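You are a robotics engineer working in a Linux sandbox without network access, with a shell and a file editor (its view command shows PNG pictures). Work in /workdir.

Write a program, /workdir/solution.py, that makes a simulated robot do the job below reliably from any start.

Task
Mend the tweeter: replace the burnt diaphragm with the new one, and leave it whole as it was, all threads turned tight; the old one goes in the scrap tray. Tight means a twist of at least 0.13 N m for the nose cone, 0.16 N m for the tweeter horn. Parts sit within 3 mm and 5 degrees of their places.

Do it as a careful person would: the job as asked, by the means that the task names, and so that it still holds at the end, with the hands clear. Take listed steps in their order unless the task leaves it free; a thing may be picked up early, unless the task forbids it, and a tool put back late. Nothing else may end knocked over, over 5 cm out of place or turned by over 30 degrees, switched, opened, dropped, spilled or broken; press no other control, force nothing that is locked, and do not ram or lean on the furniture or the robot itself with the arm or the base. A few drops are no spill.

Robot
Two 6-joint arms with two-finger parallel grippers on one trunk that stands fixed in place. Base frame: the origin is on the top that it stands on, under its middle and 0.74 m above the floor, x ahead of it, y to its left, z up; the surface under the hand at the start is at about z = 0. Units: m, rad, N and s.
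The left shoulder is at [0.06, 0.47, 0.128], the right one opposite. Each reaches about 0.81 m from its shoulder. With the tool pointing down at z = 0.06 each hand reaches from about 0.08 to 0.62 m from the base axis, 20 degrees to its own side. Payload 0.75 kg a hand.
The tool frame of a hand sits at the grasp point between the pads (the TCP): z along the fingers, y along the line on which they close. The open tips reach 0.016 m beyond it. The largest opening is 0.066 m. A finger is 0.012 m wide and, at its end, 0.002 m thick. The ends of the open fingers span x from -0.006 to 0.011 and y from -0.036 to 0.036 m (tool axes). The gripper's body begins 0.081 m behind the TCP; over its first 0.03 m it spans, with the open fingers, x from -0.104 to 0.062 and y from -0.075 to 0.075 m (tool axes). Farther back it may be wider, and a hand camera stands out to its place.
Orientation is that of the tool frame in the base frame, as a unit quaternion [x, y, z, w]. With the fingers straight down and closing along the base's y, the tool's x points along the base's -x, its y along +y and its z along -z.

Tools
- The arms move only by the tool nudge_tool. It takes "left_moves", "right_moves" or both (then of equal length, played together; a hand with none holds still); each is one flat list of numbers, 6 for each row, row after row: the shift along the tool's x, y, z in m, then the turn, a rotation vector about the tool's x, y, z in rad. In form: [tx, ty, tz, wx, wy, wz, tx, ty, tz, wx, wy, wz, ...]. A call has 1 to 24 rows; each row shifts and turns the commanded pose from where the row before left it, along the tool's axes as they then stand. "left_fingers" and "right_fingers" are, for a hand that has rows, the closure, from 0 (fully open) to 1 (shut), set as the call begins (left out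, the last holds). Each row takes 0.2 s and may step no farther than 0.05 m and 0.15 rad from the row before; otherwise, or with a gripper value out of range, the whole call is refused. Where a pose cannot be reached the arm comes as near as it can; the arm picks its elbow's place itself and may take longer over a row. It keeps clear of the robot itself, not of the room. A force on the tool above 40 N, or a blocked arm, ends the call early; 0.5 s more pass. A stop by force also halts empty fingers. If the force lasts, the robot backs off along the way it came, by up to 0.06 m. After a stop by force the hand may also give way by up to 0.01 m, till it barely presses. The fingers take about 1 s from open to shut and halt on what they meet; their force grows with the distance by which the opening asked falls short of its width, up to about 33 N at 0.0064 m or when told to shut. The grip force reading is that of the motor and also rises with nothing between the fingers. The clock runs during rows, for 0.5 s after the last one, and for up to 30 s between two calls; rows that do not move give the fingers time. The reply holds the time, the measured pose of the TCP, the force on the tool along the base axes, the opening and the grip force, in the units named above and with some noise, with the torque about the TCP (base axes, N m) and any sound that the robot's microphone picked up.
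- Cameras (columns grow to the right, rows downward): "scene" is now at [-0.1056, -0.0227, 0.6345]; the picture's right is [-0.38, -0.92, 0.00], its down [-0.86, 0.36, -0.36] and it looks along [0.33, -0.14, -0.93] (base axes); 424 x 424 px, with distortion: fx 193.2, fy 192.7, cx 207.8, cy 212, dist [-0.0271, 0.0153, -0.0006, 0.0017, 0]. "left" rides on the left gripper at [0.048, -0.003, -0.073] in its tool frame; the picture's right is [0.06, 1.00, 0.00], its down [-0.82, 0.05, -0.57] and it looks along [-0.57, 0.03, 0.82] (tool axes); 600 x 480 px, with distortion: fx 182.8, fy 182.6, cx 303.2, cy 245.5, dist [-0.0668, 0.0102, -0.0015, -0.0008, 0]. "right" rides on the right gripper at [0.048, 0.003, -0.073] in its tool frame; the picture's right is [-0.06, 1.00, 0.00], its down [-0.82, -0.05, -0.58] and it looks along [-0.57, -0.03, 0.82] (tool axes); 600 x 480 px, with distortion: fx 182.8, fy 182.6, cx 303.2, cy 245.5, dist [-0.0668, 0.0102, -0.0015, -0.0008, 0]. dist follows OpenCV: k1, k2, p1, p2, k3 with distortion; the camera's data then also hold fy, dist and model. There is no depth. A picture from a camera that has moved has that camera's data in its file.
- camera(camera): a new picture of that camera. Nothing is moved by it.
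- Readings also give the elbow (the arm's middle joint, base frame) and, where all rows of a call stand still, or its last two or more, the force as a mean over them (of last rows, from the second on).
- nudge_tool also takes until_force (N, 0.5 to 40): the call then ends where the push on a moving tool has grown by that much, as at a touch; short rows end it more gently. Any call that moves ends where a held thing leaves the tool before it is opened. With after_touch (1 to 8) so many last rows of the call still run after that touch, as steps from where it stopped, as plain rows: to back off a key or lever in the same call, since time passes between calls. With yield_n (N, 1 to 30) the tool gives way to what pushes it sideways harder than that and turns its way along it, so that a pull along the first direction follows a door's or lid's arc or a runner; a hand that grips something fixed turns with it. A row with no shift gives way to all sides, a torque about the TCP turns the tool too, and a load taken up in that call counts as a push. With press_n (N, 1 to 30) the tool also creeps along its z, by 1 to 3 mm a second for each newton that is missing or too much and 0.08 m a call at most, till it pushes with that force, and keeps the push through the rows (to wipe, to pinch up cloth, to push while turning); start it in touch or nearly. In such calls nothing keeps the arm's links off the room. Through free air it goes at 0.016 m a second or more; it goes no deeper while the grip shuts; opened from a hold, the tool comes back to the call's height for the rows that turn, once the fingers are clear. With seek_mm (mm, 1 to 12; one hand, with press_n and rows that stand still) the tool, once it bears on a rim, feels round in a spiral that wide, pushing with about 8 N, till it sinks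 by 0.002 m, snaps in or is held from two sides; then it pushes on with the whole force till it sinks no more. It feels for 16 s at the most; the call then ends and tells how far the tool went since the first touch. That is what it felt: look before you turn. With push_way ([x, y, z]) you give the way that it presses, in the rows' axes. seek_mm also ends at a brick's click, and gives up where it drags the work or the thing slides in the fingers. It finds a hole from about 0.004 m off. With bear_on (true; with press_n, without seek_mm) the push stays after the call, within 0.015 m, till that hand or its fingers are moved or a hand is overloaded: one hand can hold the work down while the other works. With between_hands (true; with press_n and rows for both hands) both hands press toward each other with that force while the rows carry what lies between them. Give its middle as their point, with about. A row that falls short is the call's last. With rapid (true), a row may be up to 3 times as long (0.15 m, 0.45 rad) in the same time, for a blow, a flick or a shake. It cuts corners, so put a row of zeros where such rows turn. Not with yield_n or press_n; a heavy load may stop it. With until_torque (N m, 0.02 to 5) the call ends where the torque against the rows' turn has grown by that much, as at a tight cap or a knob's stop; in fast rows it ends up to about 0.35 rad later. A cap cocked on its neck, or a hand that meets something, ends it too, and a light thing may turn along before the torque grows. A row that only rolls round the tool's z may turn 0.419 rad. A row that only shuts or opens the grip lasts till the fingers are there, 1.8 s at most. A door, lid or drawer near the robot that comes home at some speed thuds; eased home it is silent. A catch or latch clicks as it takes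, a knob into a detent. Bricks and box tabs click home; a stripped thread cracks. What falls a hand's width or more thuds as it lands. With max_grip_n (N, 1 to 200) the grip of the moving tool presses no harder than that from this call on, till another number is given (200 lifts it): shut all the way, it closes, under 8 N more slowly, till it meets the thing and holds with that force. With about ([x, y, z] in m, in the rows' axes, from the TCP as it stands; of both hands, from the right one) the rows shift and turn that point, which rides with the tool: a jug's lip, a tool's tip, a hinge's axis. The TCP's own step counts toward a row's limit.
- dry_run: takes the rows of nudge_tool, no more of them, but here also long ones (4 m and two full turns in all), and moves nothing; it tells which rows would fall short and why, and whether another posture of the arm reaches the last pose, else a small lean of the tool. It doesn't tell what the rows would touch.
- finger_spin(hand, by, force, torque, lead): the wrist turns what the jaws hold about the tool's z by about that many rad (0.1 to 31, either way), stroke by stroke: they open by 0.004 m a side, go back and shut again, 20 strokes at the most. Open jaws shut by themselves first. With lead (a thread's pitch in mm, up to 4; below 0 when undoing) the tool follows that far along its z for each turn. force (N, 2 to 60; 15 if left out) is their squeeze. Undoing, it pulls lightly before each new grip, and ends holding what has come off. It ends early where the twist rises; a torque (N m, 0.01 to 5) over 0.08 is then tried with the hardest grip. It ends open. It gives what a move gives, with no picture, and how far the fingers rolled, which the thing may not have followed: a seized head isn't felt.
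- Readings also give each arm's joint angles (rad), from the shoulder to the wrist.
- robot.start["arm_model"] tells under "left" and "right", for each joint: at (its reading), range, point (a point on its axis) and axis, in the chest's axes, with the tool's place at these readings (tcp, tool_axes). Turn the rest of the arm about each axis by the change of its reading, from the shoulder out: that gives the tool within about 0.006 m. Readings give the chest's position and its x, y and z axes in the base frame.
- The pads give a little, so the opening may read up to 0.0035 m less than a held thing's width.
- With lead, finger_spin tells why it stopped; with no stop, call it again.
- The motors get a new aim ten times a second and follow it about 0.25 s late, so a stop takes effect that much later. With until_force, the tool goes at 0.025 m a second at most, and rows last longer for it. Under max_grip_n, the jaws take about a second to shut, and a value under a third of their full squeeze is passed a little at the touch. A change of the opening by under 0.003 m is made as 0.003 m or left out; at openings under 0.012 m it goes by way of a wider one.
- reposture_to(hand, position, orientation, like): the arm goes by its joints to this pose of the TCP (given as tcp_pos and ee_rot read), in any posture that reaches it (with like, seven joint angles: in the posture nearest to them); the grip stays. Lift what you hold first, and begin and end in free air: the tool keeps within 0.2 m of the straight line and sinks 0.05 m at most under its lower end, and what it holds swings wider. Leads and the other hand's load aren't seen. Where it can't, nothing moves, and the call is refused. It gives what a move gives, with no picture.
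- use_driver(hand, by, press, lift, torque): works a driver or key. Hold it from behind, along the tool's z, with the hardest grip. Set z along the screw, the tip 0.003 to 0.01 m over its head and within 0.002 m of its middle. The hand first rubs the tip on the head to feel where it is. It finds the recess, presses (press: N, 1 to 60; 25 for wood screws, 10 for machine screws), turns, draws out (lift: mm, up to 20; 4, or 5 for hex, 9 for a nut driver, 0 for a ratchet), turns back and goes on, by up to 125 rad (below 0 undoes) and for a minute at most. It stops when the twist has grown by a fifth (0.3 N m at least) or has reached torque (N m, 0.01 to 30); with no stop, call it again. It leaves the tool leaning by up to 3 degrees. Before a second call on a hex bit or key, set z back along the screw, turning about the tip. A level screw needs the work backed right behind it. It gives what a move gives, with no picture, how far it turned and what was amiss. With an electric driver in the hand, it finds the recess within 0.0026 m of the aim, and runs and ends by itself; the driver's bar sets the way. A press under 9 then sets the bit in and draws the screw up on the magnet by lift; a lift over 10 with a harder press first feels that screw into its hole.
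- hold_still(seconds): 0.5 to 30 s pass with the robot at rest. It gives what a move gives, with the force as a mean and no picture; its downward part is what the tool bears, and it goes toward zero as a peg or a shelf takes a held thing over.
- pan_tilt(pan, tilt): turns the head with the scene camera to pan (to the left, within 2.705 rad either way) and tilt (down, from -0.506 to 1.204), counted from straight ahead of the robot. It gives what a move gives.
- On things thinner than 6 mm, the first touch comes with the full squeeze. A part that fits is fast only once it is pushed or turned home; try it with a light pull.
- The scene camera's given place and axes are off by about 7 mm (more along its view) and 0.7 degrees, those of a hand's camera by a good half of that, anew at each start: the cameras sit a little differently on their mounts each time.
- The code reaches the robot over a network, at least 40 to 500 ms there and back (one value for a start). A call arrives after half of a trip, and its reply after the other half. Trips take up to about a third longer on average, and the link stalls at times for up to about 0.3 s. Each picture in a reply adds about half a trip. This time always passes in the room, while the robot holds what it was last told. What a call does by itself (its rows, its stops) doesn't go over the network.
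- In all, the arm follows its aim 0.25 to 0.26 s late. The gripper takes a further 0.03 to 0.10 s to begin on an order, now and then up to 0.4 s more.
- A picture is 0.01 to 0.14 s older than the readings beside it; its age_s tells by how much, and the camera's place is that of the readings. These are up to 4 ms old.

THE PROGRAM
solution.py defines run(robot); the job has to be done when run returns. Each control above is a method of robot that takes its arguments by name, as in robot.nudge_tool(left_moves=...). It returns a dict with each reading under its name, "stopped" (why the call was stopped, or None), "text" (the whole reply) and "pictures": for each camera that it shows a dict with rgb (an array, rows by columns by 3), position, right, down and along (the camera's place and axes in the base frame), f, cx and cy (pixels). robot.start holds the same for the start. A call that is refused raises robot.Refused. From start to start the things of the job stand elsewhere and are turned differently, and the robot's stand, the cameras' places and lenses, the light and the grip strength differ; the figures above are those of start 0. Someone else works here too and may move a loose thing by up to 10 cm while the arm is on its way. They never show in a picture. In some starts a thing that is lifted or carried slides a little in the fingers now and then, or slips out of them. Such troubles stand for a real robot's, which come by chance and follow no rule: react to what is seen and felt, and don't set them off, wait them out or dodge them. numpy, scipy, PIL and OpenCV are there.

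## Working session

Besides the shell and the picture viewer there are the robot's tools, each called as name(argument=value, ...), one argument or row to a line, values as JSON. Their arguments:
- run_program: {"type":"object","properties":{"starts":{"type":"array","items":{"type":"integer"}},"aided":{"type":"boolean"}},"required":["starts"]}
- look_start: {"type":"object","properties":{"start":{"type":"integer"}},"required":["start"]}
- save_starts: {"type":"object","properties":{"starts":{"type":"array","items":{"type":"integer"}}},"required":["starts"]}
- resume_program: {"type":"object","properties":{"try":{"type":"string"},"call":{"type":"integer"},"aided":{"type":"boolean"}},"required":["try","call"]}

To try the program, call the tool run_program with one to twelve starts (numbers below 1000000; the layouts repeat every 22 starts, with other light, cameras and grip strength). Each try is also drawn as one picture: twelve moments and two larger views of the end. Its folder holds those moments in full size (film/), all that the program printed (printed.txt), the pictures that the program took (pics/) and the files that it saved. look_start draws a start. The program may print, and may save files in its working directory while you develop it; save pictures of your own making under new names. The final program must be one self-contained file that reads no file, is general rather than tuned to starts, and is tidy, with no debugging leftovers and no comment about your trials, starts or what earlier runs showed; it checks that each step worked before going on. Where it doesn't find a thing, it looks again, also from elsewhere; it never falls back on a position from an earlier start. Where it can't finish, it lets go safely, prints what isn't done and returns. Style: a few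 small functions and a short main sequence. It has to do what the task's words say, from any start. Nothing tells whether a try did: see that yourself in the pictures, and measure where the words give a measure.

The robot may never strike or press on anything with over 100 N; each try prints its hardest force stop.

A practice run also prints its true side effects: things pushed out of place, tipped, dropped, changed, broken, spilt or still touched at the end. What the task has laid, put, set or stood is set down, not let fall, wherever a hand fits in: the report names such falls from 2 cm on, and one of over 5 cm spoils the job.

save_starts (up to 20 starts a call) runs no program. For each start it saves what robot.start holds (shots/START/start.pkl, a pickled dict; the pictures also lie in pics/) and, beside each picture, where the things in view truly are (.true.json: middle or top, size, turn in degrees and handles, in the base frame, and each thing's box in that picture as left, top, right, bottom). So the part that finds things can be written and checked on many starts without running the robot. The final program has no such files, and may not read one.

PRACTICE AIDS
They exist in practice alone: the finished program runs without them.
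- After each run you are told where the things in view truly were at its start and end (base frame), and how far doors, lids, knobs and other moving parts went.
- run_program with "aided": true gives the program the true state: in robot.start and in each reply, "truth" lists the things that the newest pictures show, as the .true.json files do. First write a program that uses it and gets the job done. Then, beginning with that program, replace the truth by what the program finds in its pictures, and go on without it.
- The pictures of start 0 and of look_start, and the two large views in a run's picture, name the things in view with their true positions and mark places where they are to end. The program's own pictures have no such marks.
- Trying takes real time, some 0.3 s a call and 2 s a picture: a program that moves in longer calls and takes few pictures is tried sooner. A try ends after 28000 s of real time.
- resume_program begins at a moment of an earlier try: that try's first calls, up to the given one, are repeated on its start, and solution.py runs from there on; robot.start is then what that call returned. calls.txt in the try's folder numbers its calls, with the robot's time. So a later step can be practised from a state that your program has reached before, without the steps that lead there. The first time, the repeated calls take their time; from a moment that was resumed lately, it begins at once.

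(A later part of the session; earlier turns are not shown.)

```bash
cd /workdir && cat dev/p2.py
```

```text
# ---- The parts

def horn_model(eye):
    return joined(ring(.0275, .054, 28, ANY), ring(.0244, .054, 20, LIGHTER), ring(.0125, .017, 12, ANY))


def cone_model(eye):
    return outline([(.01, 0), (.01, .017), (.0094, .021), (.0078, .0255), (.0053, .029), (.0025, .0312)], eye, 24, ANY)


def bush_model(eye):
    return outline([(.008, 0), (.008, .011)], eye, 20, -YELLOWER)


def burnt_model(eye):
    return outline([(.02, 0), (.02, .014)], eye, 32, LIGHTER)


def new_model(eye):
    return joined(ring(.0196, .0135, 24, -BLUER), ring(.01565, .0144, 24, BLUER), ring(.0083, .0142, 16, -BLUER))


# seat: height of its foot on the tweeter; hold: the TCP's height over its foot; squeeze: grip force;
# pitch, turns, twist: its thread and what counts as tight.
Part = namedtuple('Part', 'name model radius height seat hold squeeze pitch turns twist', defaults=(0, 0, 0))
HORN = Part('horn', horn_model, .028, .054, .04, .042, 200, .0015, 3, .16)
CONE = Part('nose cone', cone_model, .01, .032, .066, .0175, 200, .001, 4, .13)
BUSH = Part('bush', bush_model, .008, .011, .055, .0185, 200)
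BURNT = Part('burnt diaphragm', burnt_model, .02, .015, .04, .022, 25)
NEW = Part('new diaphragm', new_model, .02, .015, .04, .022, 25)

BOARD_TOP, COLLAR_TOP, STUD_TOP, CONE_TOP, TRAY_FLOOR = .0155, .046, .074, .098, .004
TRAVEL, LANE = .13, .26
ROLL = 2.85
ASIDES = np.array([[0, 0, 0], [0, 0, .01], [0, .025, .02], [0, -.025, .02], [0, 0, .04]])
YAWS = np.arange(18) * np.pi / 18


def best(fits):
    return max(fits, key=lambda fit: fit[1])


def heading(T):
    return np.arctan2(-T[0, 1], T[1, 1])


def flat(place, z=0.):
    return np.r_[place[:2], z]


# ---- An arm

class Arm:
    """An arm, with what its camera has told it: how it hangs, where the tweeter is and how a part sits in the hand."""

    def __init__(self, robot, side):
        self.robot, self.side = robot, side
        self.joints = robot.start['arm_model'][side]
        self.shoulder = flat(self.joints['point'][0])
        self.sag, self.lean = 0., np.zeros(3)
        self.tweeter = self.part = self.grasp = None
        self.take(robot.start)
        self.aim = self.read
        self.mount = inv(self.read) @ Picture(robot.start['pictures'][side]).camera

    def take(self, reply):
        self.read = pose(Rotation.from_quat(reply[self.side + '_ee_rot']).as_matrix(), reply[self.side + '_tcp_pos'])
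        self.width, self.angles = reply[self.side + '_gripper_width'], reply[self.side + '_joint angles']
        self.stopped, self.twist = reply['stopped'], -reply[self.side + '_wrist_torque'][2] * self.read[2, 2]
        if self.stopped or 'out of reach' in reply['text']:
            self.aim = self.read

    def swing(self, place):
        x, y, _ = place - self.shoulder
        return rot(np.arctan2(y, x) * UP)

    def error(self, T):
        """The step from a pose as the motors read it to the true one."""
        return np.r_[self.sag * UP, self.swing(T[:3, 3]) @ self.lean]

    @property
    def tool(self):
        return moved(self.read, self.error(self.read))

    @property
    def at(self):
        return self.tool[:3, 3]

    @property
    def foot(self):
        """Where the foot of the held part is, or the TCP of an empty hand."""
        return (self.tool @ self.grasp)[:3, 3] if self.part else self.at

    def over(self, z):
        return flat(self.tweeter[:3, 3], z)

    def facing(self, place):
        """A yaw that turns the hand's long side away from the trunk or the arm's base, whichever is nearer."""
        x, y, _ = min(flat(place), flat(place) - self.shoulder, key=np.linalg.norm)
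        return np.arctan2(y, x)

    def goal(self, place, yaw=None):
        """The tool pose, pointing down, that brings the foot to this place."""
        T = down(place, heading(self.tool) if yaw is None else yaw)
        return T @ upright(-self.grasp[:3, 3]) if self.part else T

    def play(self, poses, opening=None, **options):
        if opening is not None:
            options[self.side + '_fingers'] = float(np.clip(1 - opening / .066, 0, 1))
        for first in range(0, len(poses), 24):
            rows = []
            for T in poses[first:first + 24]:
                rows += gap(np.eye(4), inv(self.aim) @ T).tolist()
                self.aim = T
            self.take(self.robot.nudge_tool(**{self.side + '_moves': rows}, **options))
            if self.stopped and 'torque' in self.stopped:
                return
            if self.stopped:
                raise Trouble(self.stopped)

    def line(self, *goals):
        poses = [self.aim]
        for goal in goals:
            start = poses[-1]
            step = gap(start, moved(goal, -self.error(goal)))
            count = int(max(np.linalg.norm(step[:3]) / .03, np.linalg.norm(step[3:]) / .14)) + 1
            poses += [moved(start, step * (i + 1) / count) for i in range(count)]
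        return poses[1:]

    def travel(self, place, opening=None):
        """Go up, across and down to a place that has room for the arm to sag, keeping to the front of the table."""
        start, end = flat(self.foot, max(self.foot[2], TRAVEL)), flat(place, max(place[2], TRAVEL))
        inner, outer = sorted((start, end), key=lambda p: p[0])
        way = [start, np.r_[LANE, outer[1:]], end, place] if inner[0] < LANE < outer[0] else [start, end, place]
        self.play(self.line(self.goal(start), *(self.goal(p, self.facing(p)) for p in way[1:])), opening)
        self.settle(place, tries=1)
        if np.linalg.norm(self.foot - place) > .03:
            raise Trouble(f'the {self.side} hand does not get where it has to go')

    def viewpoints(self, guesses, height):
        """Go over one guessed place after another, as near as is easy, from a little more to the side each time."""
        for aside, place in zip(ASIDES, guesses):
            short = max(np.linalg.norm(flat(place) - self.shoulder) - .5, 0)
            self.travel(flat(place, height) + self.swing(place) @ (aside - [short, 0, 0]))
            yield place

    def settle(self, place, within=.0008, tries=3):
        """Shake the joints out of their friction at a place, and count what remains as part of the command."""
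        for _ in range(tries):
            poses = self.line(self.goal(place))
            shake = [.0005 * (12 - k) * np.r_[np.cos(a), np.sin(a), .7 * np.cos(a + 2.3), 0, 0, 0]
                     for k, a in enumerate(np.arange(12) * np.pi / 2)]
            self.play(poses + [moved(poses[-1], step) for step in shake] + poses[-1:])
            self.aim = self.read
            if np.linalg.norm((self.foot - place) * [1, 1, .6]) < within and np.linalg.norm(self.tool[:2, 2]) < .012:
                break

    def jacobian(self):
        T, axes, points = np.eye(4), [], []
        for j in (0, 1, 3, 4, 5, 6):
            axes.append(T[:3, :3] @ self.joints['axis'][j])
            points.append(apply(T, self.joints['point'][j]))
            turn = rot(axes[-1] * (self.angles[j] - self.joints['at'][j]))
            T = pose(turn, points[-1] - turn @ points[-1]) @ T
        return np.hstack([np.cross(axes, apply(T, self.joints['tcp']) - points), axes]).T

    def glide(self, place):
        """A short, straight move: each joint is first led by as much as its friction holds it back."""
        J, step = self.jacobian(), gap(self.tool, self.goal(place))
        turn, lead = np.linalg.solve(J, step), np.linalg.solve(J, gap(self.read, self.aim))
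        needed = np.sign(turn) * np.maximum([.004, .012, .008, .003, .003, 0], lead * np.sign(turn))
        start = moved(self.read, J @ (lead + np.minimum(abs(turn) / .003, 1) * (needed - lead)))
        count = int(np.linalg.norm(step[:3]) / .004) + 1
        self.play([moved(start, step * i / count) for i in range(count + 1)])

    def stir(self, place, radius=.007):
        """Press toward a place in shrinking circles, so that a hole finds its pin."""
        end = self.line(self.goal(place))[-1]
        steps = [np.r_[radius * (1 - k / 30) * np.r_[np.cos(a), np.sin(a)], .003 * np.cos(a * 5 / 3), 0, 0, 0]
                 for k, a in enumerate(np.arange(21) * .4 * np.pi)]
        self.play([moved(end, step) for step in steps] + [end])

    def roll(self, to, pitch=0., step=.4, **options):
        """Turn the last joint to an angle, following a thread of this pitch."""
        by = to - self.angles[6]
        angles = np.linspace(0, by, int(abs(by) / step) + 2)[1:]
        self.play([self.aim @ upright(pitch * a / (2 * np.pi) * UP, a) for a in angles], **options)

    def grip(self, part, foot):
        """Shut the fingers on a part that stands at this place. Tells whether they hold it."""
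        self.play([self.aim], 0, max_grip_n=part.squeeze)
        if not -.005 < self.width - 2 * part.radius < .002:
            return False
        self.part, self.grasp = part, inv(self.tool) @ upright(foot)
        self.grasp[1, 3] = 0
        return True

    def open(self, part):
        self.part = None
        self.play([self.aim] * 4, 2 * part.radius + .016)

    def picture(self, fingers=False):
        pic = Picture(self.robot.camera(camera=self.side)['pictures'][self.side])
        pic.camera = self.tool @ self.mount
        for uv in [] if fingers else np.split(pic.project(apply(self.tool, finger_model(self.width)[0][:, 2])), 2):
            pic.hide(np.vstack([uv, 9 * uv[0] - 8 * uv[5], 9 * uv[-1] - 8 * uv[9]]))
        if self.part:
            seen, share = pic.fit(self.part.model, self.tool @ self.grasp, [.001, .0005, .003] + [.02] * 3, self.tool)
            body = np.vstack([circle(self.part.radius, z) for z in (0, self.part.height)])
            pic.hide(pic.project(apply(self.tool @ self.grasp, body)))
        return pic

    def fit_mount(self):
        """Find how the camera sits on the hand from the outline of the fingers."""
        pic, tool = self.picture(fingers=True), self.tool
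        pivot = pose(tool[:3, :3], pic.camera[:3, 3])
        seen, share = best(pic.fit(lambda eye: finger_model(self.width), tool @ upright([x, 0, z]), [.008] * 3 + [.006] * 3,
                                   pivot, (12, 6, 3, 2, 2)) for x in (-.005, 0, .005) for z in (-.005, 0, .005))
        if share > .6:
            self.mount = inv(seen) @ pic.camera
        return share > .6

    def look(self, reach=0.):
        """Measure the hand against the tweeter, and the held part against the hand. Tells whether that worked."""
        pic = self.picture()
        if reach:
            guesses = pic.search(tweeter_model, grid(self.over(0), reach, .004), YAWS, 12)
            seen, share = best(pic.fit(tweeter_model, T, [.02] * 3 + [.1] * 3, self.tool, (10, 6, 4, 3, 2, 2)) for T in guesses)
        else:
            seen, share = pic.fit(tweeter_model, self.tweeter, [.002] * 3 + [.012] * 3, self.tool)
        if share < (.55 if reach else .42):
            return False
        hand = inv(seen) @ self.tool
        self.tweeter = upright(flat(self.at), heading(self.read) - heading(hand)) @ upright(-flat(hand[:3, 3]))
        error = gap(self.read, self.tweeter @ hand)
        self.sag, self.lean = error[2], self.swing(self.at).T @ error[3:]
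        return True
```

```bash
cd /workdir && cat dev/p3.py
```

```text
# ---- Finding things

def head_pictures(robot):
    for pan, tilt in (-.25, 1.15), (.3, 1.1), (-.7, 1.):
        robot.pan_tilt(pan=pan, tilt=tilt)
        yield Picture(robot.camera(camera='scene')['pictures']['scene'])


def sightings(arm, model, yaws=(0.,)):
    """The likeliest place of a thing within the arm's reach as the head sees it, from one direction after another."""
    places = grid([.15, 0, 0], [.16, .44], .004)
    places = places[abs(np.linalg.norm(places - arm.shoulder, axis=1) - .35) < .21]
    while True:
        for pic in head_pictures(arm.robot):
            yield pic.search(model, places, yaws, 1)[0][:3, 3]


def free_spots(robot, arm, count):
    """Places on the bare table top, well clear of everything and of each other."""
    places = np.stack(np.broadcast_arrays(*np.mgrid[0:.65:.004, -.75:.1:.004], 0.), -1)
    for pic in head_pictures(robot):
        reach, way = (np.linalg.norm(places - p, axis=-1) for p in (arm.shoulder, [.2, 0, 0]))
        usable = (reach > .25) & (reach < .48) & (way > .25) & (places[..., 0] > .2)
        shade = cv2.GaussianBlur(np.log(pic.sample(pic.project(places)).clip(1)), (0, 0), 1)
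        hue = np.diff(shade)
        bare = np.linalg.norm(hue - np.median(hue[usable], 0), axis=-1) < .1
        bare &= np.hypot(*np.gradient(shade.mean(-1))) < .04
        room = .004 * cv2.distanceTransform(np.uint8(bare), cv2.DIST_L2, 5)
        good, spots = usable & (room > .085), []
        while good.any() and len(spots) < count:
            spots.append(places[good][np.argmax((np.minimum(room, .14) - way / 5)[good])])
            good &= np.linalg.norm(places - spots[-1], axis=-1) > .08
        if len(spots) == count:
            return spots
    raise Trouble('there is no room to lay the parts down')


def find_tweeter(arm, guesses):
    """Bring the hand over the tweeter, which is near one of these places, and measure both."""
    mounted = False
    for place in arm.viewpoints(guesses, .19):
        arm.tweeter = upright(flat(place))
        mounted = mounted or arm.fit_mount()
        if mounted and (arm.look(.06) or arm.look(.14)):
            arm.settle(flat(arm.at, .16), tries=1)
            if arm.look():
                return
    raise Trouble('the tweeter is not to be seen')


def see_dome(pic, places):
    """The place at which the polished cone shows its grey top against the wood that it mirrors, or None."""
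    uv = pic.project(places[:, None] + np.r_[[.03 * UP], circle(.011, .03)[:90:9], circle(.018, .03)[:90:5]])
    grey = pic.sample(uv, cv2.GaussianBlur(np.log(pic.image) @ BLUER, (0, 0), 1.2))
    grey -= np.median(grey)
    score = (grey[:, 0] - 2 * grey[:, 1:].max(1).clip(0)) * pic.sample(uv[:, 0], pic.clear)
    return places[np.argmax(score)] if score.max() > .05 else None


def see_part(pic, part, near, reach):
    """Where the foot of a loose part stands near this place, or None."""
    places = grid(near, reach, .002)
    if part is CONE:
        return see_dome(pic, places)
    spread = [.006, .006, .005, .2, .2, .001] if part is NEW else [.004, .004, .0001, .01, .01, .001]
    guesses = pic.search(part.model, places)
    T, share = best(pic.fit(part.model, T, spread, T @ upright(part.height * UP), (4, 3, 2, 2)) for T in guesses)
    return apply(T, part.height / 2 * UP) - part.height / 2 * UP if share > .3 else None


# ---- Steps

def clear_of(part):
    """The height that the part's foot must keep over the tweeter."""
    return CONE_TOP if part is HORN else STUD_TOP


def grip_on_tweeter(arm, part, rise=0.):
    """With the open fingers round a part of the tweeter, centre them and shut them."""
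    for _ in range(3):
        arm.look()
        place = arm.over(part.seat + rise + part.hold)
        if np.linalg.norm(arm.at - place) > .0015:
            arm.settle(place, .0012, 2)
        if arm.grip(part, arm.over(part.seat + rise)):
            return
        arm.open(part)
    raise Trouble(f'the fingers do not get hold of the {part.name}')


def comes_up(arm):
    """Whether the held part follows a light pull; if not, the hand gives in again."""
    arm.look()
    z, read = arm.foot[2], arm.read[2, 3]
    for _ in range(2):
        arm.glide(arm.over(z + .007))
        arm.look()
        if arm.foot[2] > z + .0022:
            return True
        if arm.read[2, 3] > read + .002:
            break
    arm.glide(arm.over(z - .001))
    return False


def regrip(arm, part, angle, turns):
    """Take the part anew, with the wrist at this angle and the part so many turns from its seat."""
    arm.open(part)
    arm.roll(angle)
    grip_on_tweeter(arm, part, np.clip(turns, 0, part.turns) * part.pitch)


def unscrew(arm, part):
    for turns in np.arange(1, 12) * ROLL / np.pi:
        if turns < part.turns:
            arm.roll(-ROLL, part.pitch)
        else:
            arm.roll(-ROLL, part.pitch, until_torque=.2)
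            if comes_up(arm):
                return
        regrip(arm, part, ROLL, turns)
    raise Trouble(f'the {part.name} does not come off')


def take_off(arm, part):
    """Take the top part off the tweeter and hold it clear."""
    arm.travel(arm.over(max(part.seat + part.height + .045, TRAVEL)), 2 * part.radius + .016)
    if part.pitch:
        arm.roll(ROLL)
    arm.look()
    arm.settle(arm.over(max(part.seat + part.height, STUD_TOP) + .024))
    arm.look()
    arm.glide(arm.over(part.seat + part.hold))
    grip_on_tweeter(arm, part)
    if part.pitch:
        unscrew(arm, part)
    for _ in range(8):
        if arm.foot[2] > clear_of(part) + .008:
            arm.look()
            if part.pitch:
                arm.roll(0)
            return
        arm.glide(arm.over(arm.foot[2] + .012))
    raise Trouble(f'the {part.name} sticks')


def set_down(arm, place):
    """Stand the held part at a place and leave it. Gives where it stands."""
    part = arm.part
    arm.settle(place + .012 * UP, .0015, 2)
    arm.glide(place - .004 * UP)
    foot = arm.foot
    arm.picture()
    arm.open(part)
    arm.glide(flat(arm.at, foot[2] + part.height + .03))
    arm.picture()
    return foot


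def grip_loose(arm, part, place):
    """Shut the fingers on a part at this place; on the cone from two sides, to centre it. Tells whether they hold it."""
    for turn in [-np.sign(arm.angles[6]) * np.pi / 2] * (part is CONE) + [0]:
        if np.linalg.norm(arm.at - place - part.hold * UP) > .0015:
            arm.settle(place + part.hold * UP, .0012, 2)
        if not arm.grip(part, place):
            return False
        if turn:
            place = flat(arm.foot, place[2])
            arm.open(part)
            arm.roll(arm.angles[6] + turn)
    return True


def pick_up(arm, part, guesses):
    """Take a loose part that stands at or near one of these places."""
    arm.open(part)
    for near in arm.viewpoints(guesses, part.height + .08):
        pic = arm.picture()
        place = see_part(pic, part, near, .04 if part is NEW else .02)
        place = see_part(pic, part, near, .14) if place is None else place
        if place is None:
            continue
        arm.settle(place + (part.height + .026) * UP)
        if part is not CONE:
            place = see_part(arm.picture(), part, place, .008)
        if place is None:
            continue
        arm.glide(place + part.hold * UP)
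        if grip_loose(arm, part, place):
            arm.picture()
            arm.glide(arm.foot + .02 * UP)
            return
        arm.open(part)
    raise Trouble(f'the {part.name} could not be picked up')


def scrap(arm):
    """Lay the held part in the middle of the tray."""
    for place in arm.viewpoints(sightings(arm, tray_model, YAWS), .1):
        pic = arm.picture()
        guesses = pic.search(tray_model, grid(flat(place), .12, .005), YAWS)
        T, share = best(pic.fit(tray_model, T, [.01, .01, .003, .03, .03, .2], None, (10, 6, 4, 2, 2)) for T in guesses)
        if share > .35:
            arm.settle(flat(T[:3, 3], .06), tries=1)
            return set_down(arm, flat(T[:3, 3], TRAY_FLOOR))
    raise Trouble('the scrap tray is not to be seen')


def hand_over(giver, taker):
    """Fetch the new diaphragm to the corner of the tweeter's board that both arms reach best."""
    find_tweeter(giver, repeat(taker.over(0)))
    pick_up(giver, NEW, (place + .006 * UP for place in sightings(giver, far_diaphragm_model)))
    corners = np.array([[x, y, BOARD_TOP] for x in (-.066, .066) for y in (-.048, .048)])
    corner = min(apply(taker.tweeter, corners), key=lambda p: (
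        np.linalg.norm(p[:2]) < .11, max(np.linalg.norm(p - arm.shoulder) for arm in (giver, taker))))
    same = np.argmin(np.linalg.norm(apply(giver.tweeter, corners) - corner, axis=1))
    giver.travel(apply(giver.tweeter, corners[same]) + .05 * UP)
    giver.look()
    set_down(giver, apply(giver.tweeter, corners[same]))
    return corner


def enter(arm, part):
    """Get the held part's bore over the stud or the collar."""
    rim = COLLAR_TOP if part is HORN else STUD_TOP
    arm.settle(arm.over(clear_of(part) + .014), tries=1)
    arm.look()
    arm.settle(arm.over(clear_of(part) + .005))
    arm.look()
    if part is HORN:
        arm.glide(arm.over(.075))
        arm.glide(arm.over(rim + .005))
        arm.look()
    for aside in [0, 0, 0], [.002, 0, 0], [-.002, 0, 0], [0, .002, 0], [0, -.002, 0]:
        arm.stir(arm.over(rim - .004) + aside)
        arm.look()
        if arm.foot[2] < rim - .0015 or part is HORN:
            return
        arm.settle(arm.over(rim + .004), tries=1)
        arm.look()
    raise Trouble(f'the {part.name} does not go on')


def slide_home(arm, part):
    for _ in range(5):
        if arm.foot[2] > part.seat + .008:
            arm.glide(flat(arm.foot, max(part.seat + .003, arm.foot[2] - .014)))
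    arm.stir(flat(arm.foot, part.seat - .003), .005)
    arm.look()
    if arm.foot[2] > part.seat + .004:
        raise Trouble(f'the {part.name} does not go home')


def run_down(arm, part):
    """Screw the part down till it meets its seat. Gives the twist that the wrist reads while the thread runs free."""
    turns, free = part.turns, []
    for _ in range(part.turns + 5):
        start, near = arm.angles[6], turns < .5
        arm.roll(ROLL, part.pitch, .08 if near else .4, until_torque=.1)
        turns -= (arm.angles[6] - start) / (2 * np.pi)
        if arm.stopped and near and free:
            return np.mean(free)
        if not arm.stopped:
            free.append(arm.twist)
        regrip(arm, part, -ROLL, turns)
    raise Trouble(f'the {part.name} does not run down its thread')


def tighten(arm, part, free):
    """Turn the part on in small steps till it bears well more than the twist that counts as tight."""
    for _ in range(4):
        regrip(arm, part, arm.angles[0], 0)
        for _ in range(9 if part is CONE else 5):
            arm.roll(arm.angles[6] + .1)
            if arm.twist > free + part.twist + .04:
                return
    raise Trouble(f'the {part.name} does not get tight')


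def put_on(arm, part):
    """Put the held part on the tweeter and make it fast."""
    arm.travel(arm.over(clear_of(part) + .03))
    if part.pitch:
        arm.roll(-ROLL)
    enter(arm, part)
    if part.pitch:
        tighten(arm, part, run_down(arm, part))
    else:
        slide_home(arm, part)
    arm.open(part)
    arm.glide(arm.over(max(part.seat + part.height, STUD_TOP) + .03))
    arm.look()


def rest(arm):
    arm.travel(arm.shoulder * [0, .9, 0] + [.3, 0, .26], .066)


def run(robot):
    left, right = Arm(robot, 'left'), Arm(robot, 'right')
    rest(left)
    rest(right)
    places = dict(zip((HORN, CONE, BUSH), free_spots(robot, right, 3)))
    find_tweeter(right, sightings(right, far_tweeter_model))
    for part in HORN, CONE, BUSH:
        take_off(right, part)
        right.travel(places[part] + .04 * UP)
        places[part] = set_down(right, places[part])
    take_off(right, BURNT)
    scrap(right)
    rest(right)
    places[NEW] = hand_over(left, right)
    rest(left)
    for part in NEW, BUSH, CONE, HORN:
        pick_up(right, part, repeat(places[part]))
        put_on(right, part)
    rest(right)
```

```bash
cd /workdir && cat dev/h2.py dev/b2.py dev/sub.py dev/r.py; ls runs | tail -30
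```

```text
# ================================================================ dev harness
import pickle, traceback, time, sys, os
LOG = open('log.txt', 'w'); MARKS = []; TAPE = None; ARMS = {}
def fmt(v):
    if isinstance(v, np.ndarray): return '[' + ' '.join(f'{x:.4g}' for x in v.ravel()) + ']'
    return f'{v:.4g}' if isinstance(v, float) else str(v)
def log(*a): print(f'{len(TAPE.calls):3d}', *map(fmt, a), file=LOG, flush=True)
def mm(v): return np.round(np.asarray(v, float) * 1000, 1) + 0
def deg(v): return np.round(np.degrees(v), 1) + 0
def chain():
    f, out = sys._getframe(2), []
    while f and f.f_code.co_name != 'run':
        n = f.f_code.co_name
        if n[0] not in '_<' and n not in ('play', 'take', 'call'): out.append(n)
        f = f.f_back
    return '/'.join(out[::-1][-3:])
def truth(name): return next((t for t in TAPE.truth if name in t['name']), None)
def tstr(arm, part=None):
    m, out = truth('magnet'), ''
    part = part or arm.part
    t = part and truth(part.name)
    if m and t and arm.tweeter is not None:
        rel = np.array(t['centre']) - flat(m['centre']) - part.height / 2 * UP
        out = f"TRUE {part.name[:4]} {fmt(mm(rel))} y{(t['yaw'] - m['yaw']) % 360:.0f} t{t['tilt']} my{m['yaw']:.0f}"
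    return out
def pack(r):
    r = dict(r); r['pictures'] = {k: dict(p, rgb=cv2.imencode('.png', p['rgb'], [cv2.IMWRITE_PNG_COMPRESSION, 1])[1]) for k, p in (r.get('pictures') or {}).items()}
    return r
def unpack(r, n):
    r = dict(r); r['pictures'] = {k: dict(p, rgb=cv2.imdecode(p['rgb'], 1), call=n, name=k) for k, p in (r.get('pictures') or {}).items()}
    return r
class Refused(Exception): pass
class Tape:
    def __init__(s, robot, path=None, n=0):
        s.robot, s.calls, s.old, s.out = robot, [], [], open('tape.pkl', 'wb')
        s.Refused = robot.Refused if robot else Refused
        if path: s.src = open(path, 'rb'); s.first = pickle.load(s.src)
        else: s.first = pack(robot.start)
        s.n = n; pickle.dump(s.first, s.out)
        s.start = unpack(s.first, 0); s.truth = s.start.get('truth', []); s.t0 = time.time()
    def __getattr__(s, name):
        def call(**kw):
            i = len(s.calls)
            if i < s.n:
                was, kw0, r = pickle.load(s.src)
                assert was == name, f'tape call {i + 1}: {was} against {name}'
            else:
                if s.robot is None: raise EOFError('end of tape')
                try: r = pack(getattr(s.robot, name)(**kw))
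                except s.Refused as e: r = {'refused': str(e)}
            s.calls.append(name); pickle.dump((name, kw, r), s.out); s.out.flush()
            if 'refused' in r: log('REFUSED', r['refused']); raise s.Refused(r['refused'])
            if r.get('truth'): s.truth = list({t['name']: t for t in s.truth + r['truth']}.values())
            return unpack(r, i + 1)
        return call
def _wrap(cls, name):
    def deco(f):
        old = getattr(cls, name); setattr(cls, name, lambda s, *a, **k: f(old, s, *a, **k))
    return deco
@_wrap(Arm, 'take')
def _take(old, s, r):
    old(s, r); ARMS[s.side] = s
    if not TAPE.calls: return
    h = s.side; c = s.over(0) if s.tweeter is not None else 0
    s.lastpart = s.part or getattr(s, 'lastpart', None)
    extra = ' '.join(l for l in r['text'].split('\n') if not l.startswith(('t:', 'left_', 'right_', 'chest', 'head', 'left joints', 'right joints')))
    log(chain(), f"t{r['t']:.0f} {h[0]}", 'foot' if s.part else 'tcp', mm(s.foot - c), 'lag', mm((s.read - s.aim)[:3, 3]), 'tilt', deg(s.tool[:2, 2]), 'q6', s.angles[6], 'F', np.array(r[h + '_contact_force']), 'Tz', r[h + '_wrist_torque'][2], 'w', mm(s.width), r[h + '_gripper_force'], tstr(s, s.lastpart), ('STOP ' + r['stopped']) if r['stopped'] else '', 'NOTE ' + extra if extra.strip() else '')
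@_wrap(Arm, 'picture')
def _picture(old, s, *a, **k):
    MARKS.append(dict(call=len(TAPE.calls) + 1, side=s.side, tag=chain(), tool=s.tool, read=s.read, X=s.mount, W=s.tweeter, width=s.width, part=s.part and s.part.name, grasp=s.grasp, uv=[], fits=[]))
    pic = old(s, *a, **k); MARKS[-1]['truth'] = list(TAPE.truth)
    return pic
def _note(pic, model, T0, T, share):
    name = model.__name__[:-6]
    if MARKS and MARKS[-1]['call'] == pic.data['call']:
        pic.mark = MARKS[-1]
        pic.mark['uv'].append(pic.project(apply(T, model(apply(inv(T), pic.camera[:3, 3]))[0][:, 2]))); pic.mark['fits'].append((name, T, share))
    log('  FIT', name, round(float(share), 2), 'moved', mm((T - T0)[:3, 3]), 'tilt', deg(T[:2, 2]), 'at', mm(T[:3, 3]))
class _Fit(tuple): pass
@_wrap(Picture, 'fit')
def _fit(old, s, model, T0, *a, **k):
    out = _Fit(old(s, model, T0, *a, **k)); out.args = s, model, T0
    if sys._getframe(2).f_code.co_name != '<genexpr>': _note(s, model, T0, *out)
    return out
_best = best
def best(fits):
    f = _best(fits)
    if hasattr(f, 'args'): _note(*f.args, *f)
    return f
@_wrap(Arm, 'look')
def _look(old, s, *a, **k):
    W = s.tweeter; ok = old(s, *a, **k)
    log('  LOOK', chain(), ok, 'tweeter moved', mm((s.tweeter - W)[:2, 3]), 'yaw', deg(heading(s.tweeter)), 'sag', mm(s.sag), 'lean', deg(s.lean[:2]), 'foot' if s.part else 'tcp', mm(s.foot - s.over(0)), tstr(s))
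    return ok
def aftermath():
    if TAPE.robot is None: return
    TAPE.hold_still(seconds=2)
    for c in ('scene', 'right', 'left'): TAPE.camera(camera=c)
    log('AFTER', *[f"{t['name']} {fmt(mm(t['centre']))} t{t.get('tilt')};" for t in TAPE.truth if any(k in t['name'] for k in ('horn', 'cone', 'bush', 'diaph', 'magnet'))])
_run = run
def run(robot):
    global TAPE
    TAPE = Tape(robot, *REPLAY)
    try: _run(TAPE)
    except Exception: traceback.print_exc(file=LOG); print(str(sys.exc_info()[1])[:90]); aftermath()
    finally:
        log('real seconds', round(time.time() - TAPE.t0)); LOG.flush()
        pickle.dump(MARKS, open('marks.pkl', 'wb'))
# b2.py [final | extra.py...] [@run n]  -> solution.py
import sys, glob
a = sys.argv[1:]; rep = ()
if len(a) >= 2 and a[-2].startswith('@'):
    rep = (sorted(glob.glob(f'/workdir/runs/{a[-2][1:]}*'))[0] + '/tape.pkl', int(a[-1])); a = a[:-2]
rd = lambda f: open('/workdir/dev/' + f).read()
src = ''.join(map(rd, ('p1.py', 'p2.py', 'p3.py')))
if a != ['final']: src += ''.join(map(rd, a)) + rd('h2.py') + f'REPLAY = {rep!r}\n'
open('/workdir/solution.py', 'w').write(src)
import re
def sub(f,a,b):
    s=open('/workdir/dev/'+f).read(); assert s.count(a)==1,(f,a,s.count(a)); open('/workdir/dev/'+f,'w').write(s.replace(a,b))
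def func(f,name,new):
    "replace the function or method of this name"
    s=open('/workdir/dev/'+f).read(); m=re.search(r'^( *)def %s\(.*?(?=\n+\1(?:def |@|class |# )|\n\n\n|\Z)'%name,s,re.S|re.M); assert m,name
    open('/workdir/dev/'+f,'w').write(s[:m.start()]+new.strip('\n')+('\n' if m.end()==len(s) else '')+s[m.end():])
# r.py RUN-prefix : one line per start
import sys,glob,re
for d in sorted(glob.glob(f'/workdir/runs/{sys.argv[1]}*'),key=lambda d:int(d.split('start')[1])):
    L=open(d+'/log.txt').read().split('\n')
    notes=sorted({re.sub(r'[\d.]+','N',l.split('NOTE ')[1])[:60] for l in L if 'NOTE' in l and 'torque grew' not in l})
    bad=sum('LOOK' in l and ' False ' in l for l in L)
    last=[l for l in L if re.match(r'\s*\d+ [a-z_/]+ t\d',l)][-1]
    print(d.split('/')[-1],' '.join(last.split()[:3]),'badlooks',bad,'stirs',sum('enter/stir' in l for l in L),notes or '',*[l[:400] for l in L if 'AFTER' in l or 'Error' in l or 'Trouble:' in l],sep=' ')
012_start8
013_start1
014_start1
015_start1
016_start1
017_start1
018_start1
019_start1
019_start10
019_start11
019_start21
020_start10
021_start1
021_start10
021_start11
021_start21
021_start7
021_start8
022_start100
022_start101
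022_start102
022_start103
022_start104
022_start105
022_start106
022_start107
022_start108
022_start110
022_start112
022_start113
```

View /workdir/start0/pics/000_scene.png

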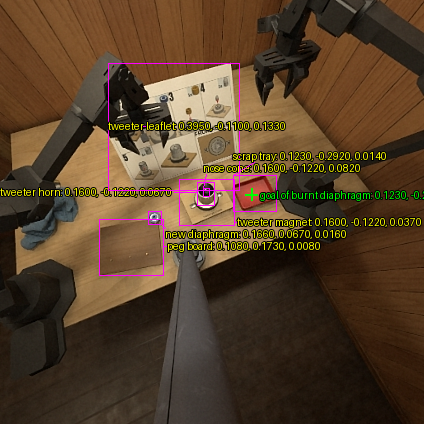

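```bash
cd /workdir && python3 dev/r.py 022 | cut -c1-330; ls runs/022_start101; cat dev/v.py dev/off.py dev/mv.py
```

```text
022_start100 229 put_on/slide_home/stir t478 badlooks 0 stirs 3  <run_path>.Trouble: the new diaphragm does not go home 234 AFTER tweeter magnet [223 -39 37] t0; new diaphragm [223 -38 53] t3; nose cone [321 -426 16] t0; tweeter horn [380 -362 27] t0; burnt diaphragm [195 -242 12] t0; brass bush [461 -383 6] t0;
022_start101 355 rest/travel/settle t827 badlooks 0 stirs 4 
022_start102 409 rest/travel/settle t917 badlooks 0 stirs 6 
022_start103 367 rest/travel/settle t816 badlooks 0 stirs 6 
022_start104 367 rest/travel/settle t818 badlooks 0 stirs 4 ['the right upper arm leant on something, up to N N']
022_start105 219 put_on/slide_home/stir t525 badlooks 0 stirs 1  <run_path>.Trouble: the new diaphragm does not go home 224 AFTER tweeter magnet [203 -16 37] t0; new diaphragm [203 -16 51] t1; brass bush [318 -444 6] t0; nose cone [412 -385 16] t0; tweeter horn [333 -366 27] t0; burnt diaphragm [153 -209 12] t0;
022_start106 131 set_down/open t271 badlooks 0 stirs 0 ['stops so far: N, the hardest at N N stopped in row N (right '] <run_path>.Trouble: stopped in row 1 (right hand): the force on the tool passed its limit at 40 N (the readings are from after the stop); the commanded pose is now the measured one 135 AFTER tweeter magnet [143
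022_start107 370 rest/travel/settle t870 badlooks 0 stirs 4 
022_start108 167 rest/travel t358 badlooks 0 stirs 0 ['the right upper arm leant on something, up to N N hardest pr'] <run_path>.Trouble: stopped in row 8 (right hand): the arm was blocked; the commanded pose is now the measured one 171 AFTER tweeter magnet [160 -18 37] t0; new diaphragm [91 226 16] t0; nose cone [388 -347 16] t
022_start110 374 rest/travel/settle t817 badlooks 0 stirs 4 
022_start112 369 rest/travel/settle t850 badlooks 0 stirs 4 ['the right upper arm leant on something, up to N N']
022_start113 351 rest/travel/settle t824 badlooks 0 stirs 4 
calls.txt
film
film.png
log.txt
marks.pkl
pics
printed.txt
solution.py
tape.pkl
# v.py RUN            : list pictures;  v.py RUN cols scale x0,y0,x1,y1 call...  -> pics/m.png (call_ = no overlay)
import pickle, glob, sys
exec(''.join(open('/workdir/dev/'+f).read() for f in ('p1.py','p2.py','p3.py')))
sys.path.insert(0,'/workdir/dev')
from vis0 import draw, mont
def folder(run): return sorted(glob.glob(f'/workdir/runs/{run}') or glob.glob(f'/workdir/runs/{run}*'))[0]
def tape(run):
    f=open(folder(run)+'/tape.pkl','rb'); out=[(None,None,pickle.load(f))]
    while True:
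        try: out.append(pickle.load(f))
        except EOFError: return out
def marks(run): return {m['call']:m for m in pickle.load(open(folder(run)+'/marks.pkl','rb'))}
def picture(calls,m,hide=True):
    p=calls[m['call']][2]['pictures'][m['side']]; pic=Picture(dict(p,rgb=cv2.imdecode(p['rgb'],1))); pic.camera=m['tool']@m['X']; pic.m=m
    for uv in np.split(pic.project(apply(m['tool'], finger_model(m['width'])[0][:, 2])), 2) if hide else []:
        pic.hide(np.vstack([uv, 9 * uv[0] - 8 * uv[5], 9 * uv[-1] - 8 * uv[9]]))
    return pic
def crop(pic,box,sc,pts=(),gamma=.75,label=None):
    im=(255*(pic.data['rgb']/255.)**gamma).astype(np.uint8); x0,y0,x1,y1=map(int,box)
    im=cv2.copyMakeBorder(im,200,200,200,200,0)[y0+200:y1+200,x0+200:x1+200]
    out=draw(dict(rgb=im),[],sc)
    for u,col in zip(pts,[(0,255,0),(255,0,255),(255,255,0),(0,0,255)]*5): draw(None,np.reshape(u,(-1,2))-[x0,y0],sc,col,out)
    cv2.putText(out,label or f"{pic.m['call']} {pic.m['tag'][-24:]}",(3,14),0,.45,(0,255,255),1); return out
if __name__=='__main__':
    M=marks(sys.argv[1])
    if len(sys.argv)==2: print([(k,m['tag']) for k,m in M.items()]); sys.exit()
    C=tape(sys.argv[1])
    mont([crop(picture(C,M[int(k.strip('_'))]),sys.argv[4].split(','),float(sys.argv[3]),M[int(k)]['uv'] if not k.endswith('_') else ()) for k in sys.argv[5:]],int(sys.argv[2]))
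# off.py RUN [extra.py...] : replay a run's own solution.py offline against its tape (log in /tmp/off/log.txt)
import sys, os, glob, re
d = sorted(glob.glob(f'/workdir/runs/{sys.argv[1]}') or glob.glob(f'/workdir/runs/{sys.argv[1]}*'))[0]
os.makedirs('/tmp/off', exist_ok=True); os.chdir('/tmp/off')
src = open(d + '/solution.py').read()
src = re.sub(r'REPLAY = .*', f"REPLAY = ({d + '/tape.pkl'!r}, 10**6)", src)
exec(src + ''.join(open('/workdir/dev/' + f).read() for f in sys.argv[2:]))
run(None)
# mv.py RUN... : calls in which the tweeter, leaflet, tray or peg board moved
from v import *
import re
for run in sys.argv[1:]:
    C=tape(run); L={}
    for l in open(folder(run)+'/log.txt'):
        m=re.match(r'\s*(\d+) (\S+)',l)
        if m and m[2] not in('FIT','LOOK'): L.setdefault(int(m[1]),m[2])
    last={}; out=[]
    for i,(n,kw,r) in enumerate(C):
        for t in r.get('truth') or []:
            if not any(k in t['name'] for k in('magnet','leaflet','tray','peg','shirt')): continue
            p=np.r_[t['centre'],t.get('yaw',0)]; k=t['name']
            if k in last:
                d=p-last[k]; d[3]=(d[3]+180)%360-180
                if np.linalg.norm(d[:3])>.0025 or abs(d[3])>2.5:
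                    out.append(f"{i} {L.get(i,'pic')[-26:]} {k[-7:]} {np.round(d*[1e3,1e3,1e3,1]).astype(int)}"); last[k]=p
            else: last[k]=p
    print(run,*out,sep='\n   ')
```

```bash
cd /workdir && grep -n -E "enter|slide_home" runs/022_start100/log.txt | cut -c1-250 | tail -22; echo; grep -n -E "enter|slide_home" runs/022_start105/log.txt | cut -c1-250 | tail -22
```

```text
240:211 put_on/enter/settle t436 r foot [-0.6 0.9 88.7] lag [-0.5 0.9 0.7] tilt [-0.3 0.1] q6 1.389 F [0.8 1.8 0.2] Tz -0.03 w 38.6 22 TRUE new  [1 1 87.5] y280 t0 my-89  
243:212   LOOK put_on/enter True tweeter moved [-0.1 -0.1] yaw 93 sag 0 lean [2.3 -1] foot [-0.4 1 88.5] TRUE new  [1 1 87.5] y280 t0 my-89
244:213 put_on/enter/settle t440 r foot [0.8 0.1 78.4] lag [0.7 0.1 -0.6] tilt [0 0.1] q6 1.388 F [0.7 1.6 -0.2] Tz 0.01 w 38.6 21.3 TRUE new  [2 0 77.5] y279 t0 my-89  
245:214 put_on/enter/settle t443 r foot [-1 -1 78.2] lag [-1 -1 -0.8] tilt [-0.1 0] q6 1.388 F [-0.3 -0.6 -1.9] Tz 0 w 38.6 22.2 TRUE new  [0 -1 77.5] y280 t0 my-89  
246:215 put_on/enter/settle t447 r foot [0.4 0.2 80.7] lag [0.3 0.2 1.7] tilt [0.3 0.1] q6 1.393 F [-0.3 -2.6 -2.1] Tz 0.03 w 38.6 22.1 TRUE new  [2 0 79.5] y279 t0 my-89  
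249:216   LOOK put_on/enter True tweeter moved [0.1 0] yaw 93.2 sag 0 lean [2.2 -0.9] foot [0.4 0.1 80.6] TRUE new  [2 0 79.5] y279 t0 my-89
250:217 put_on/enter/stir t452 r foot [1.1 0.9 74.8] lag [1 0.7 4.8] tilt [0.3 0.5] q6 1.391 F [-1.1 -1.4 2.5] Tz -0.03 w 38.6 22.6 TRUE new  [2 1 74.5] y279 t0 my-89  
253:218   LOOK put_on/enter True tweeter moved [0.1 -0.4] yaw 93.2 sag 0 lean [2.2 -0.8] foot [0.9 1.3 74.9] TRUE new  [2 1 74.5] y279 t0 my-89
254:219 put_on/enter/settle t455 r foot [0.3 0.3 77.7] lag [0.2 0.5 -0.3] tilt [0.1 -0.3] q6 1.391 F [1.1 3 -0.5] Tz -0.02 w 38.6 22.4 TRUE new  [2 0 76.5] y279 t0 my-89  
257:220   LOOK put_on/enter True tweeter moved [-0.2 0.2] yaw 93.2 sag 0 lean [2.3 -1] foot [0.4 0.2 77.7] TRUE new  [2 0 76.5] y279 t0 my-89
258:221 put_on/enter/stir t461 r foot [3 1 74.9] lag [1.1 0.6 4.9] tilt [-0.1 0.9] q6 1.384 F [-0.5 -1.9 1.6] Tz -0.02 w 38.6 22 TRUE new  [4 1 73.5] y279 t1 my-89  
261:222   LOOK put_on/enter True tweeter moved [0.1 -0.3] yaw 93.2 sag 0 lean [2.3 -0.8] foot [3 1.3 74.9] TRUE new  [4 1 73.5] y279 t1 my-89
262:223 put_on/enter/settle t464 r foot [0.1 -0.7 77.4] lag [0.2 -0.7 -0.6] tilt [-0.3 0] q6 1.386 F [-0.2 1.4 -1.8] Tz 0.02 w 38.6 21.1 TRUE new  [1 -1 76.5] y279 t1 my-89  
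265:224   LOOK put_on/enter True tweeter moved [-0.1 0.4] yaw 93.2 sag 0 lean [2.3 -0.8] foot [0.2 -1.1 77.4] TRUE new  [1 -1 76.5] y279 t1 my-89
266:225 put_on/enter/stir t469 r foot [-1.1 0.9 71.4] lag [0.8 0.7 1.4] tilt [0.1 0.4] q6 1.398 F [1 0.4 -0.1] Tz 0.02 w 38.6 21.8 TRUE new  [0 1 70.5] y279 t1 my-89  
269:226   LOOK put_on/enter True tweeter moved [-0.1 -0.2] yaw 93.2 sag 0 lean [2.4 -0.9] foot [-1.1 1.1 71.4] TRUE new  [0 1 70.5] y279 t1 my-89
270:227 put_on/slide_home/glide t471 r foot [-0.6 1.3 59.6] lag [1.6 1.9 10] tilt [0.1 0.1] q6 1.4 F [-1.7 -1.2 3.5] Tz 0.03 w 38.6 21.4 TRUE new  [0 1 58.5] y279 t0 my-89  
271:228 put_on/slide_home/glide t472 r foot [-1.1 1.2 47.4] lag [0.7 2 11.8] tilt [0 0] q6 1.401 F [-0.4 -1.1 9.6] Tz 0.02 w 38.6 22 TRUE new  [0 1 46.5] y279 t1 my-89  
272:229 put_on/slide_home/stir t478 r foot [-1.1 0.8 45.9] lag [-0.1 -0.6 8.9] tilt [0.3 0.4] q6 1.403 F [-3.2 -6.8 6] Tz 0 w 38.6 21.5 TRUE new  [0 1 45.5] y278 t3 my-89  
275:230   LOOK put_on/slide_home True tweeter moved [-0.4 -0.1] yaw 93.4 sag -0.5 lean [2.5 -0.7] foot [-0.8 0.9 45.3] TRUE new  [0 1 45.5] y278 t3 my-89
284:    slide_home(arm, part)
286:  File "solution.py", line 724, in slide_home

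240:211 put_on/enter/settle t505 r foot [-0.6 -0.7 86.9] lag [-0.6 -0.6 -1.1] tilt [0 -0.2] q6 1.353 F [0.1 3.3 0] Tz -0.04 w 39.1 22.3 TRUE new  [0 -1 85.5] y252 t0 my-101  
243:212   LOOK put_on/enter True tweeter moved [0.7 0.1] yaw 77.3 sag 0.8 lean [0.1 -0.8] foot [-1.2 -0.8 86.2] TRUE new  [0 -1 85.5] y252 t0 my-101
244:213 put_on/enter/settle t509 r foot [0.1 -0.1 77.8] lag [0 0 -1.2] tilt [0.1 -0.3] q6 1.347 F [1.7 3.6 -0.3] Tz -0.01 w 39.1 22.5 TRUE new  [1 -1 77.5] y252 t0 my-101  
247:214   LOOK put_on/enter True tweeter moved [0 0.1] yaw 77.2 sag 0.8 lean [0.1 -0.8] foot [0.1 -0.2 77.8] TRUE new  [1 -1 77.5] y252 t0 my-101
248:215 put_on/enter/stir t515 r foot [-0.8 0.2 70.9] lag [-0.6 0 0.9] tilt [-0.4 0.3] q6 1.34 F [-0.2 -2.4 -0.7] Tz -0.04 w 39.1 22.5 TRUE new  [0 0 70.5] y252 t1 my-101  
251:216   LOOK put_on/enter True tweeter moved [0.1 -0.3] yaw 77.2 sag 0.8 lean [0 -0.8] foot [-0.9 0.4 70.9] TRUE new  [0 0 70.5] y252 t1 my-101
252:217 put_on/slide_home/glide t517 r foot [-0.2 0.6 58.3] lag [1.5 1.9 9.4] tilt [0.1 0.3] q6 1.34 F [0.5 0.9 2.6] Tz 0.04 w 39.1 22.4 TRUE new  [1 0 57.5] y252 t1 my-101  
253:218 put_on/slide_home/glide t519 r foot [-0.4 0.8 46.6] lag [1.3 2.2 12.8] tilt [0.2 0.3] q6 1.342 F [0.4 -0.7 8.7] Tz 0.07 w 39.1 22.7 TRUE new  [0 1 46.5] y252 t1 my-101  
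254:219 put_on/slide_home/stir t525 r foot [-0.6 0.5 44.9] lag [-0.1 -0.5 7.9] tilt [-0.3 0.5] q6 1.335 F [-0.8 -3.3 3.1] Tz -0.01 w 39.1 22.9 TRUE new  [0 0 44.5] y252 t1 my-101  
257:220   LOOK put_on/slide_home True tweeter moved [0.1 -0.3] yaw 77.2 sag 0.3 lean [0.2 -0.7] foot [-0.8 0.8 44.5] TRUE new  [0 0 44.5] y252 t1 my-101
266:    slide_home(arm, part)
268:  File "solution.py", line 724, in slide_home
```

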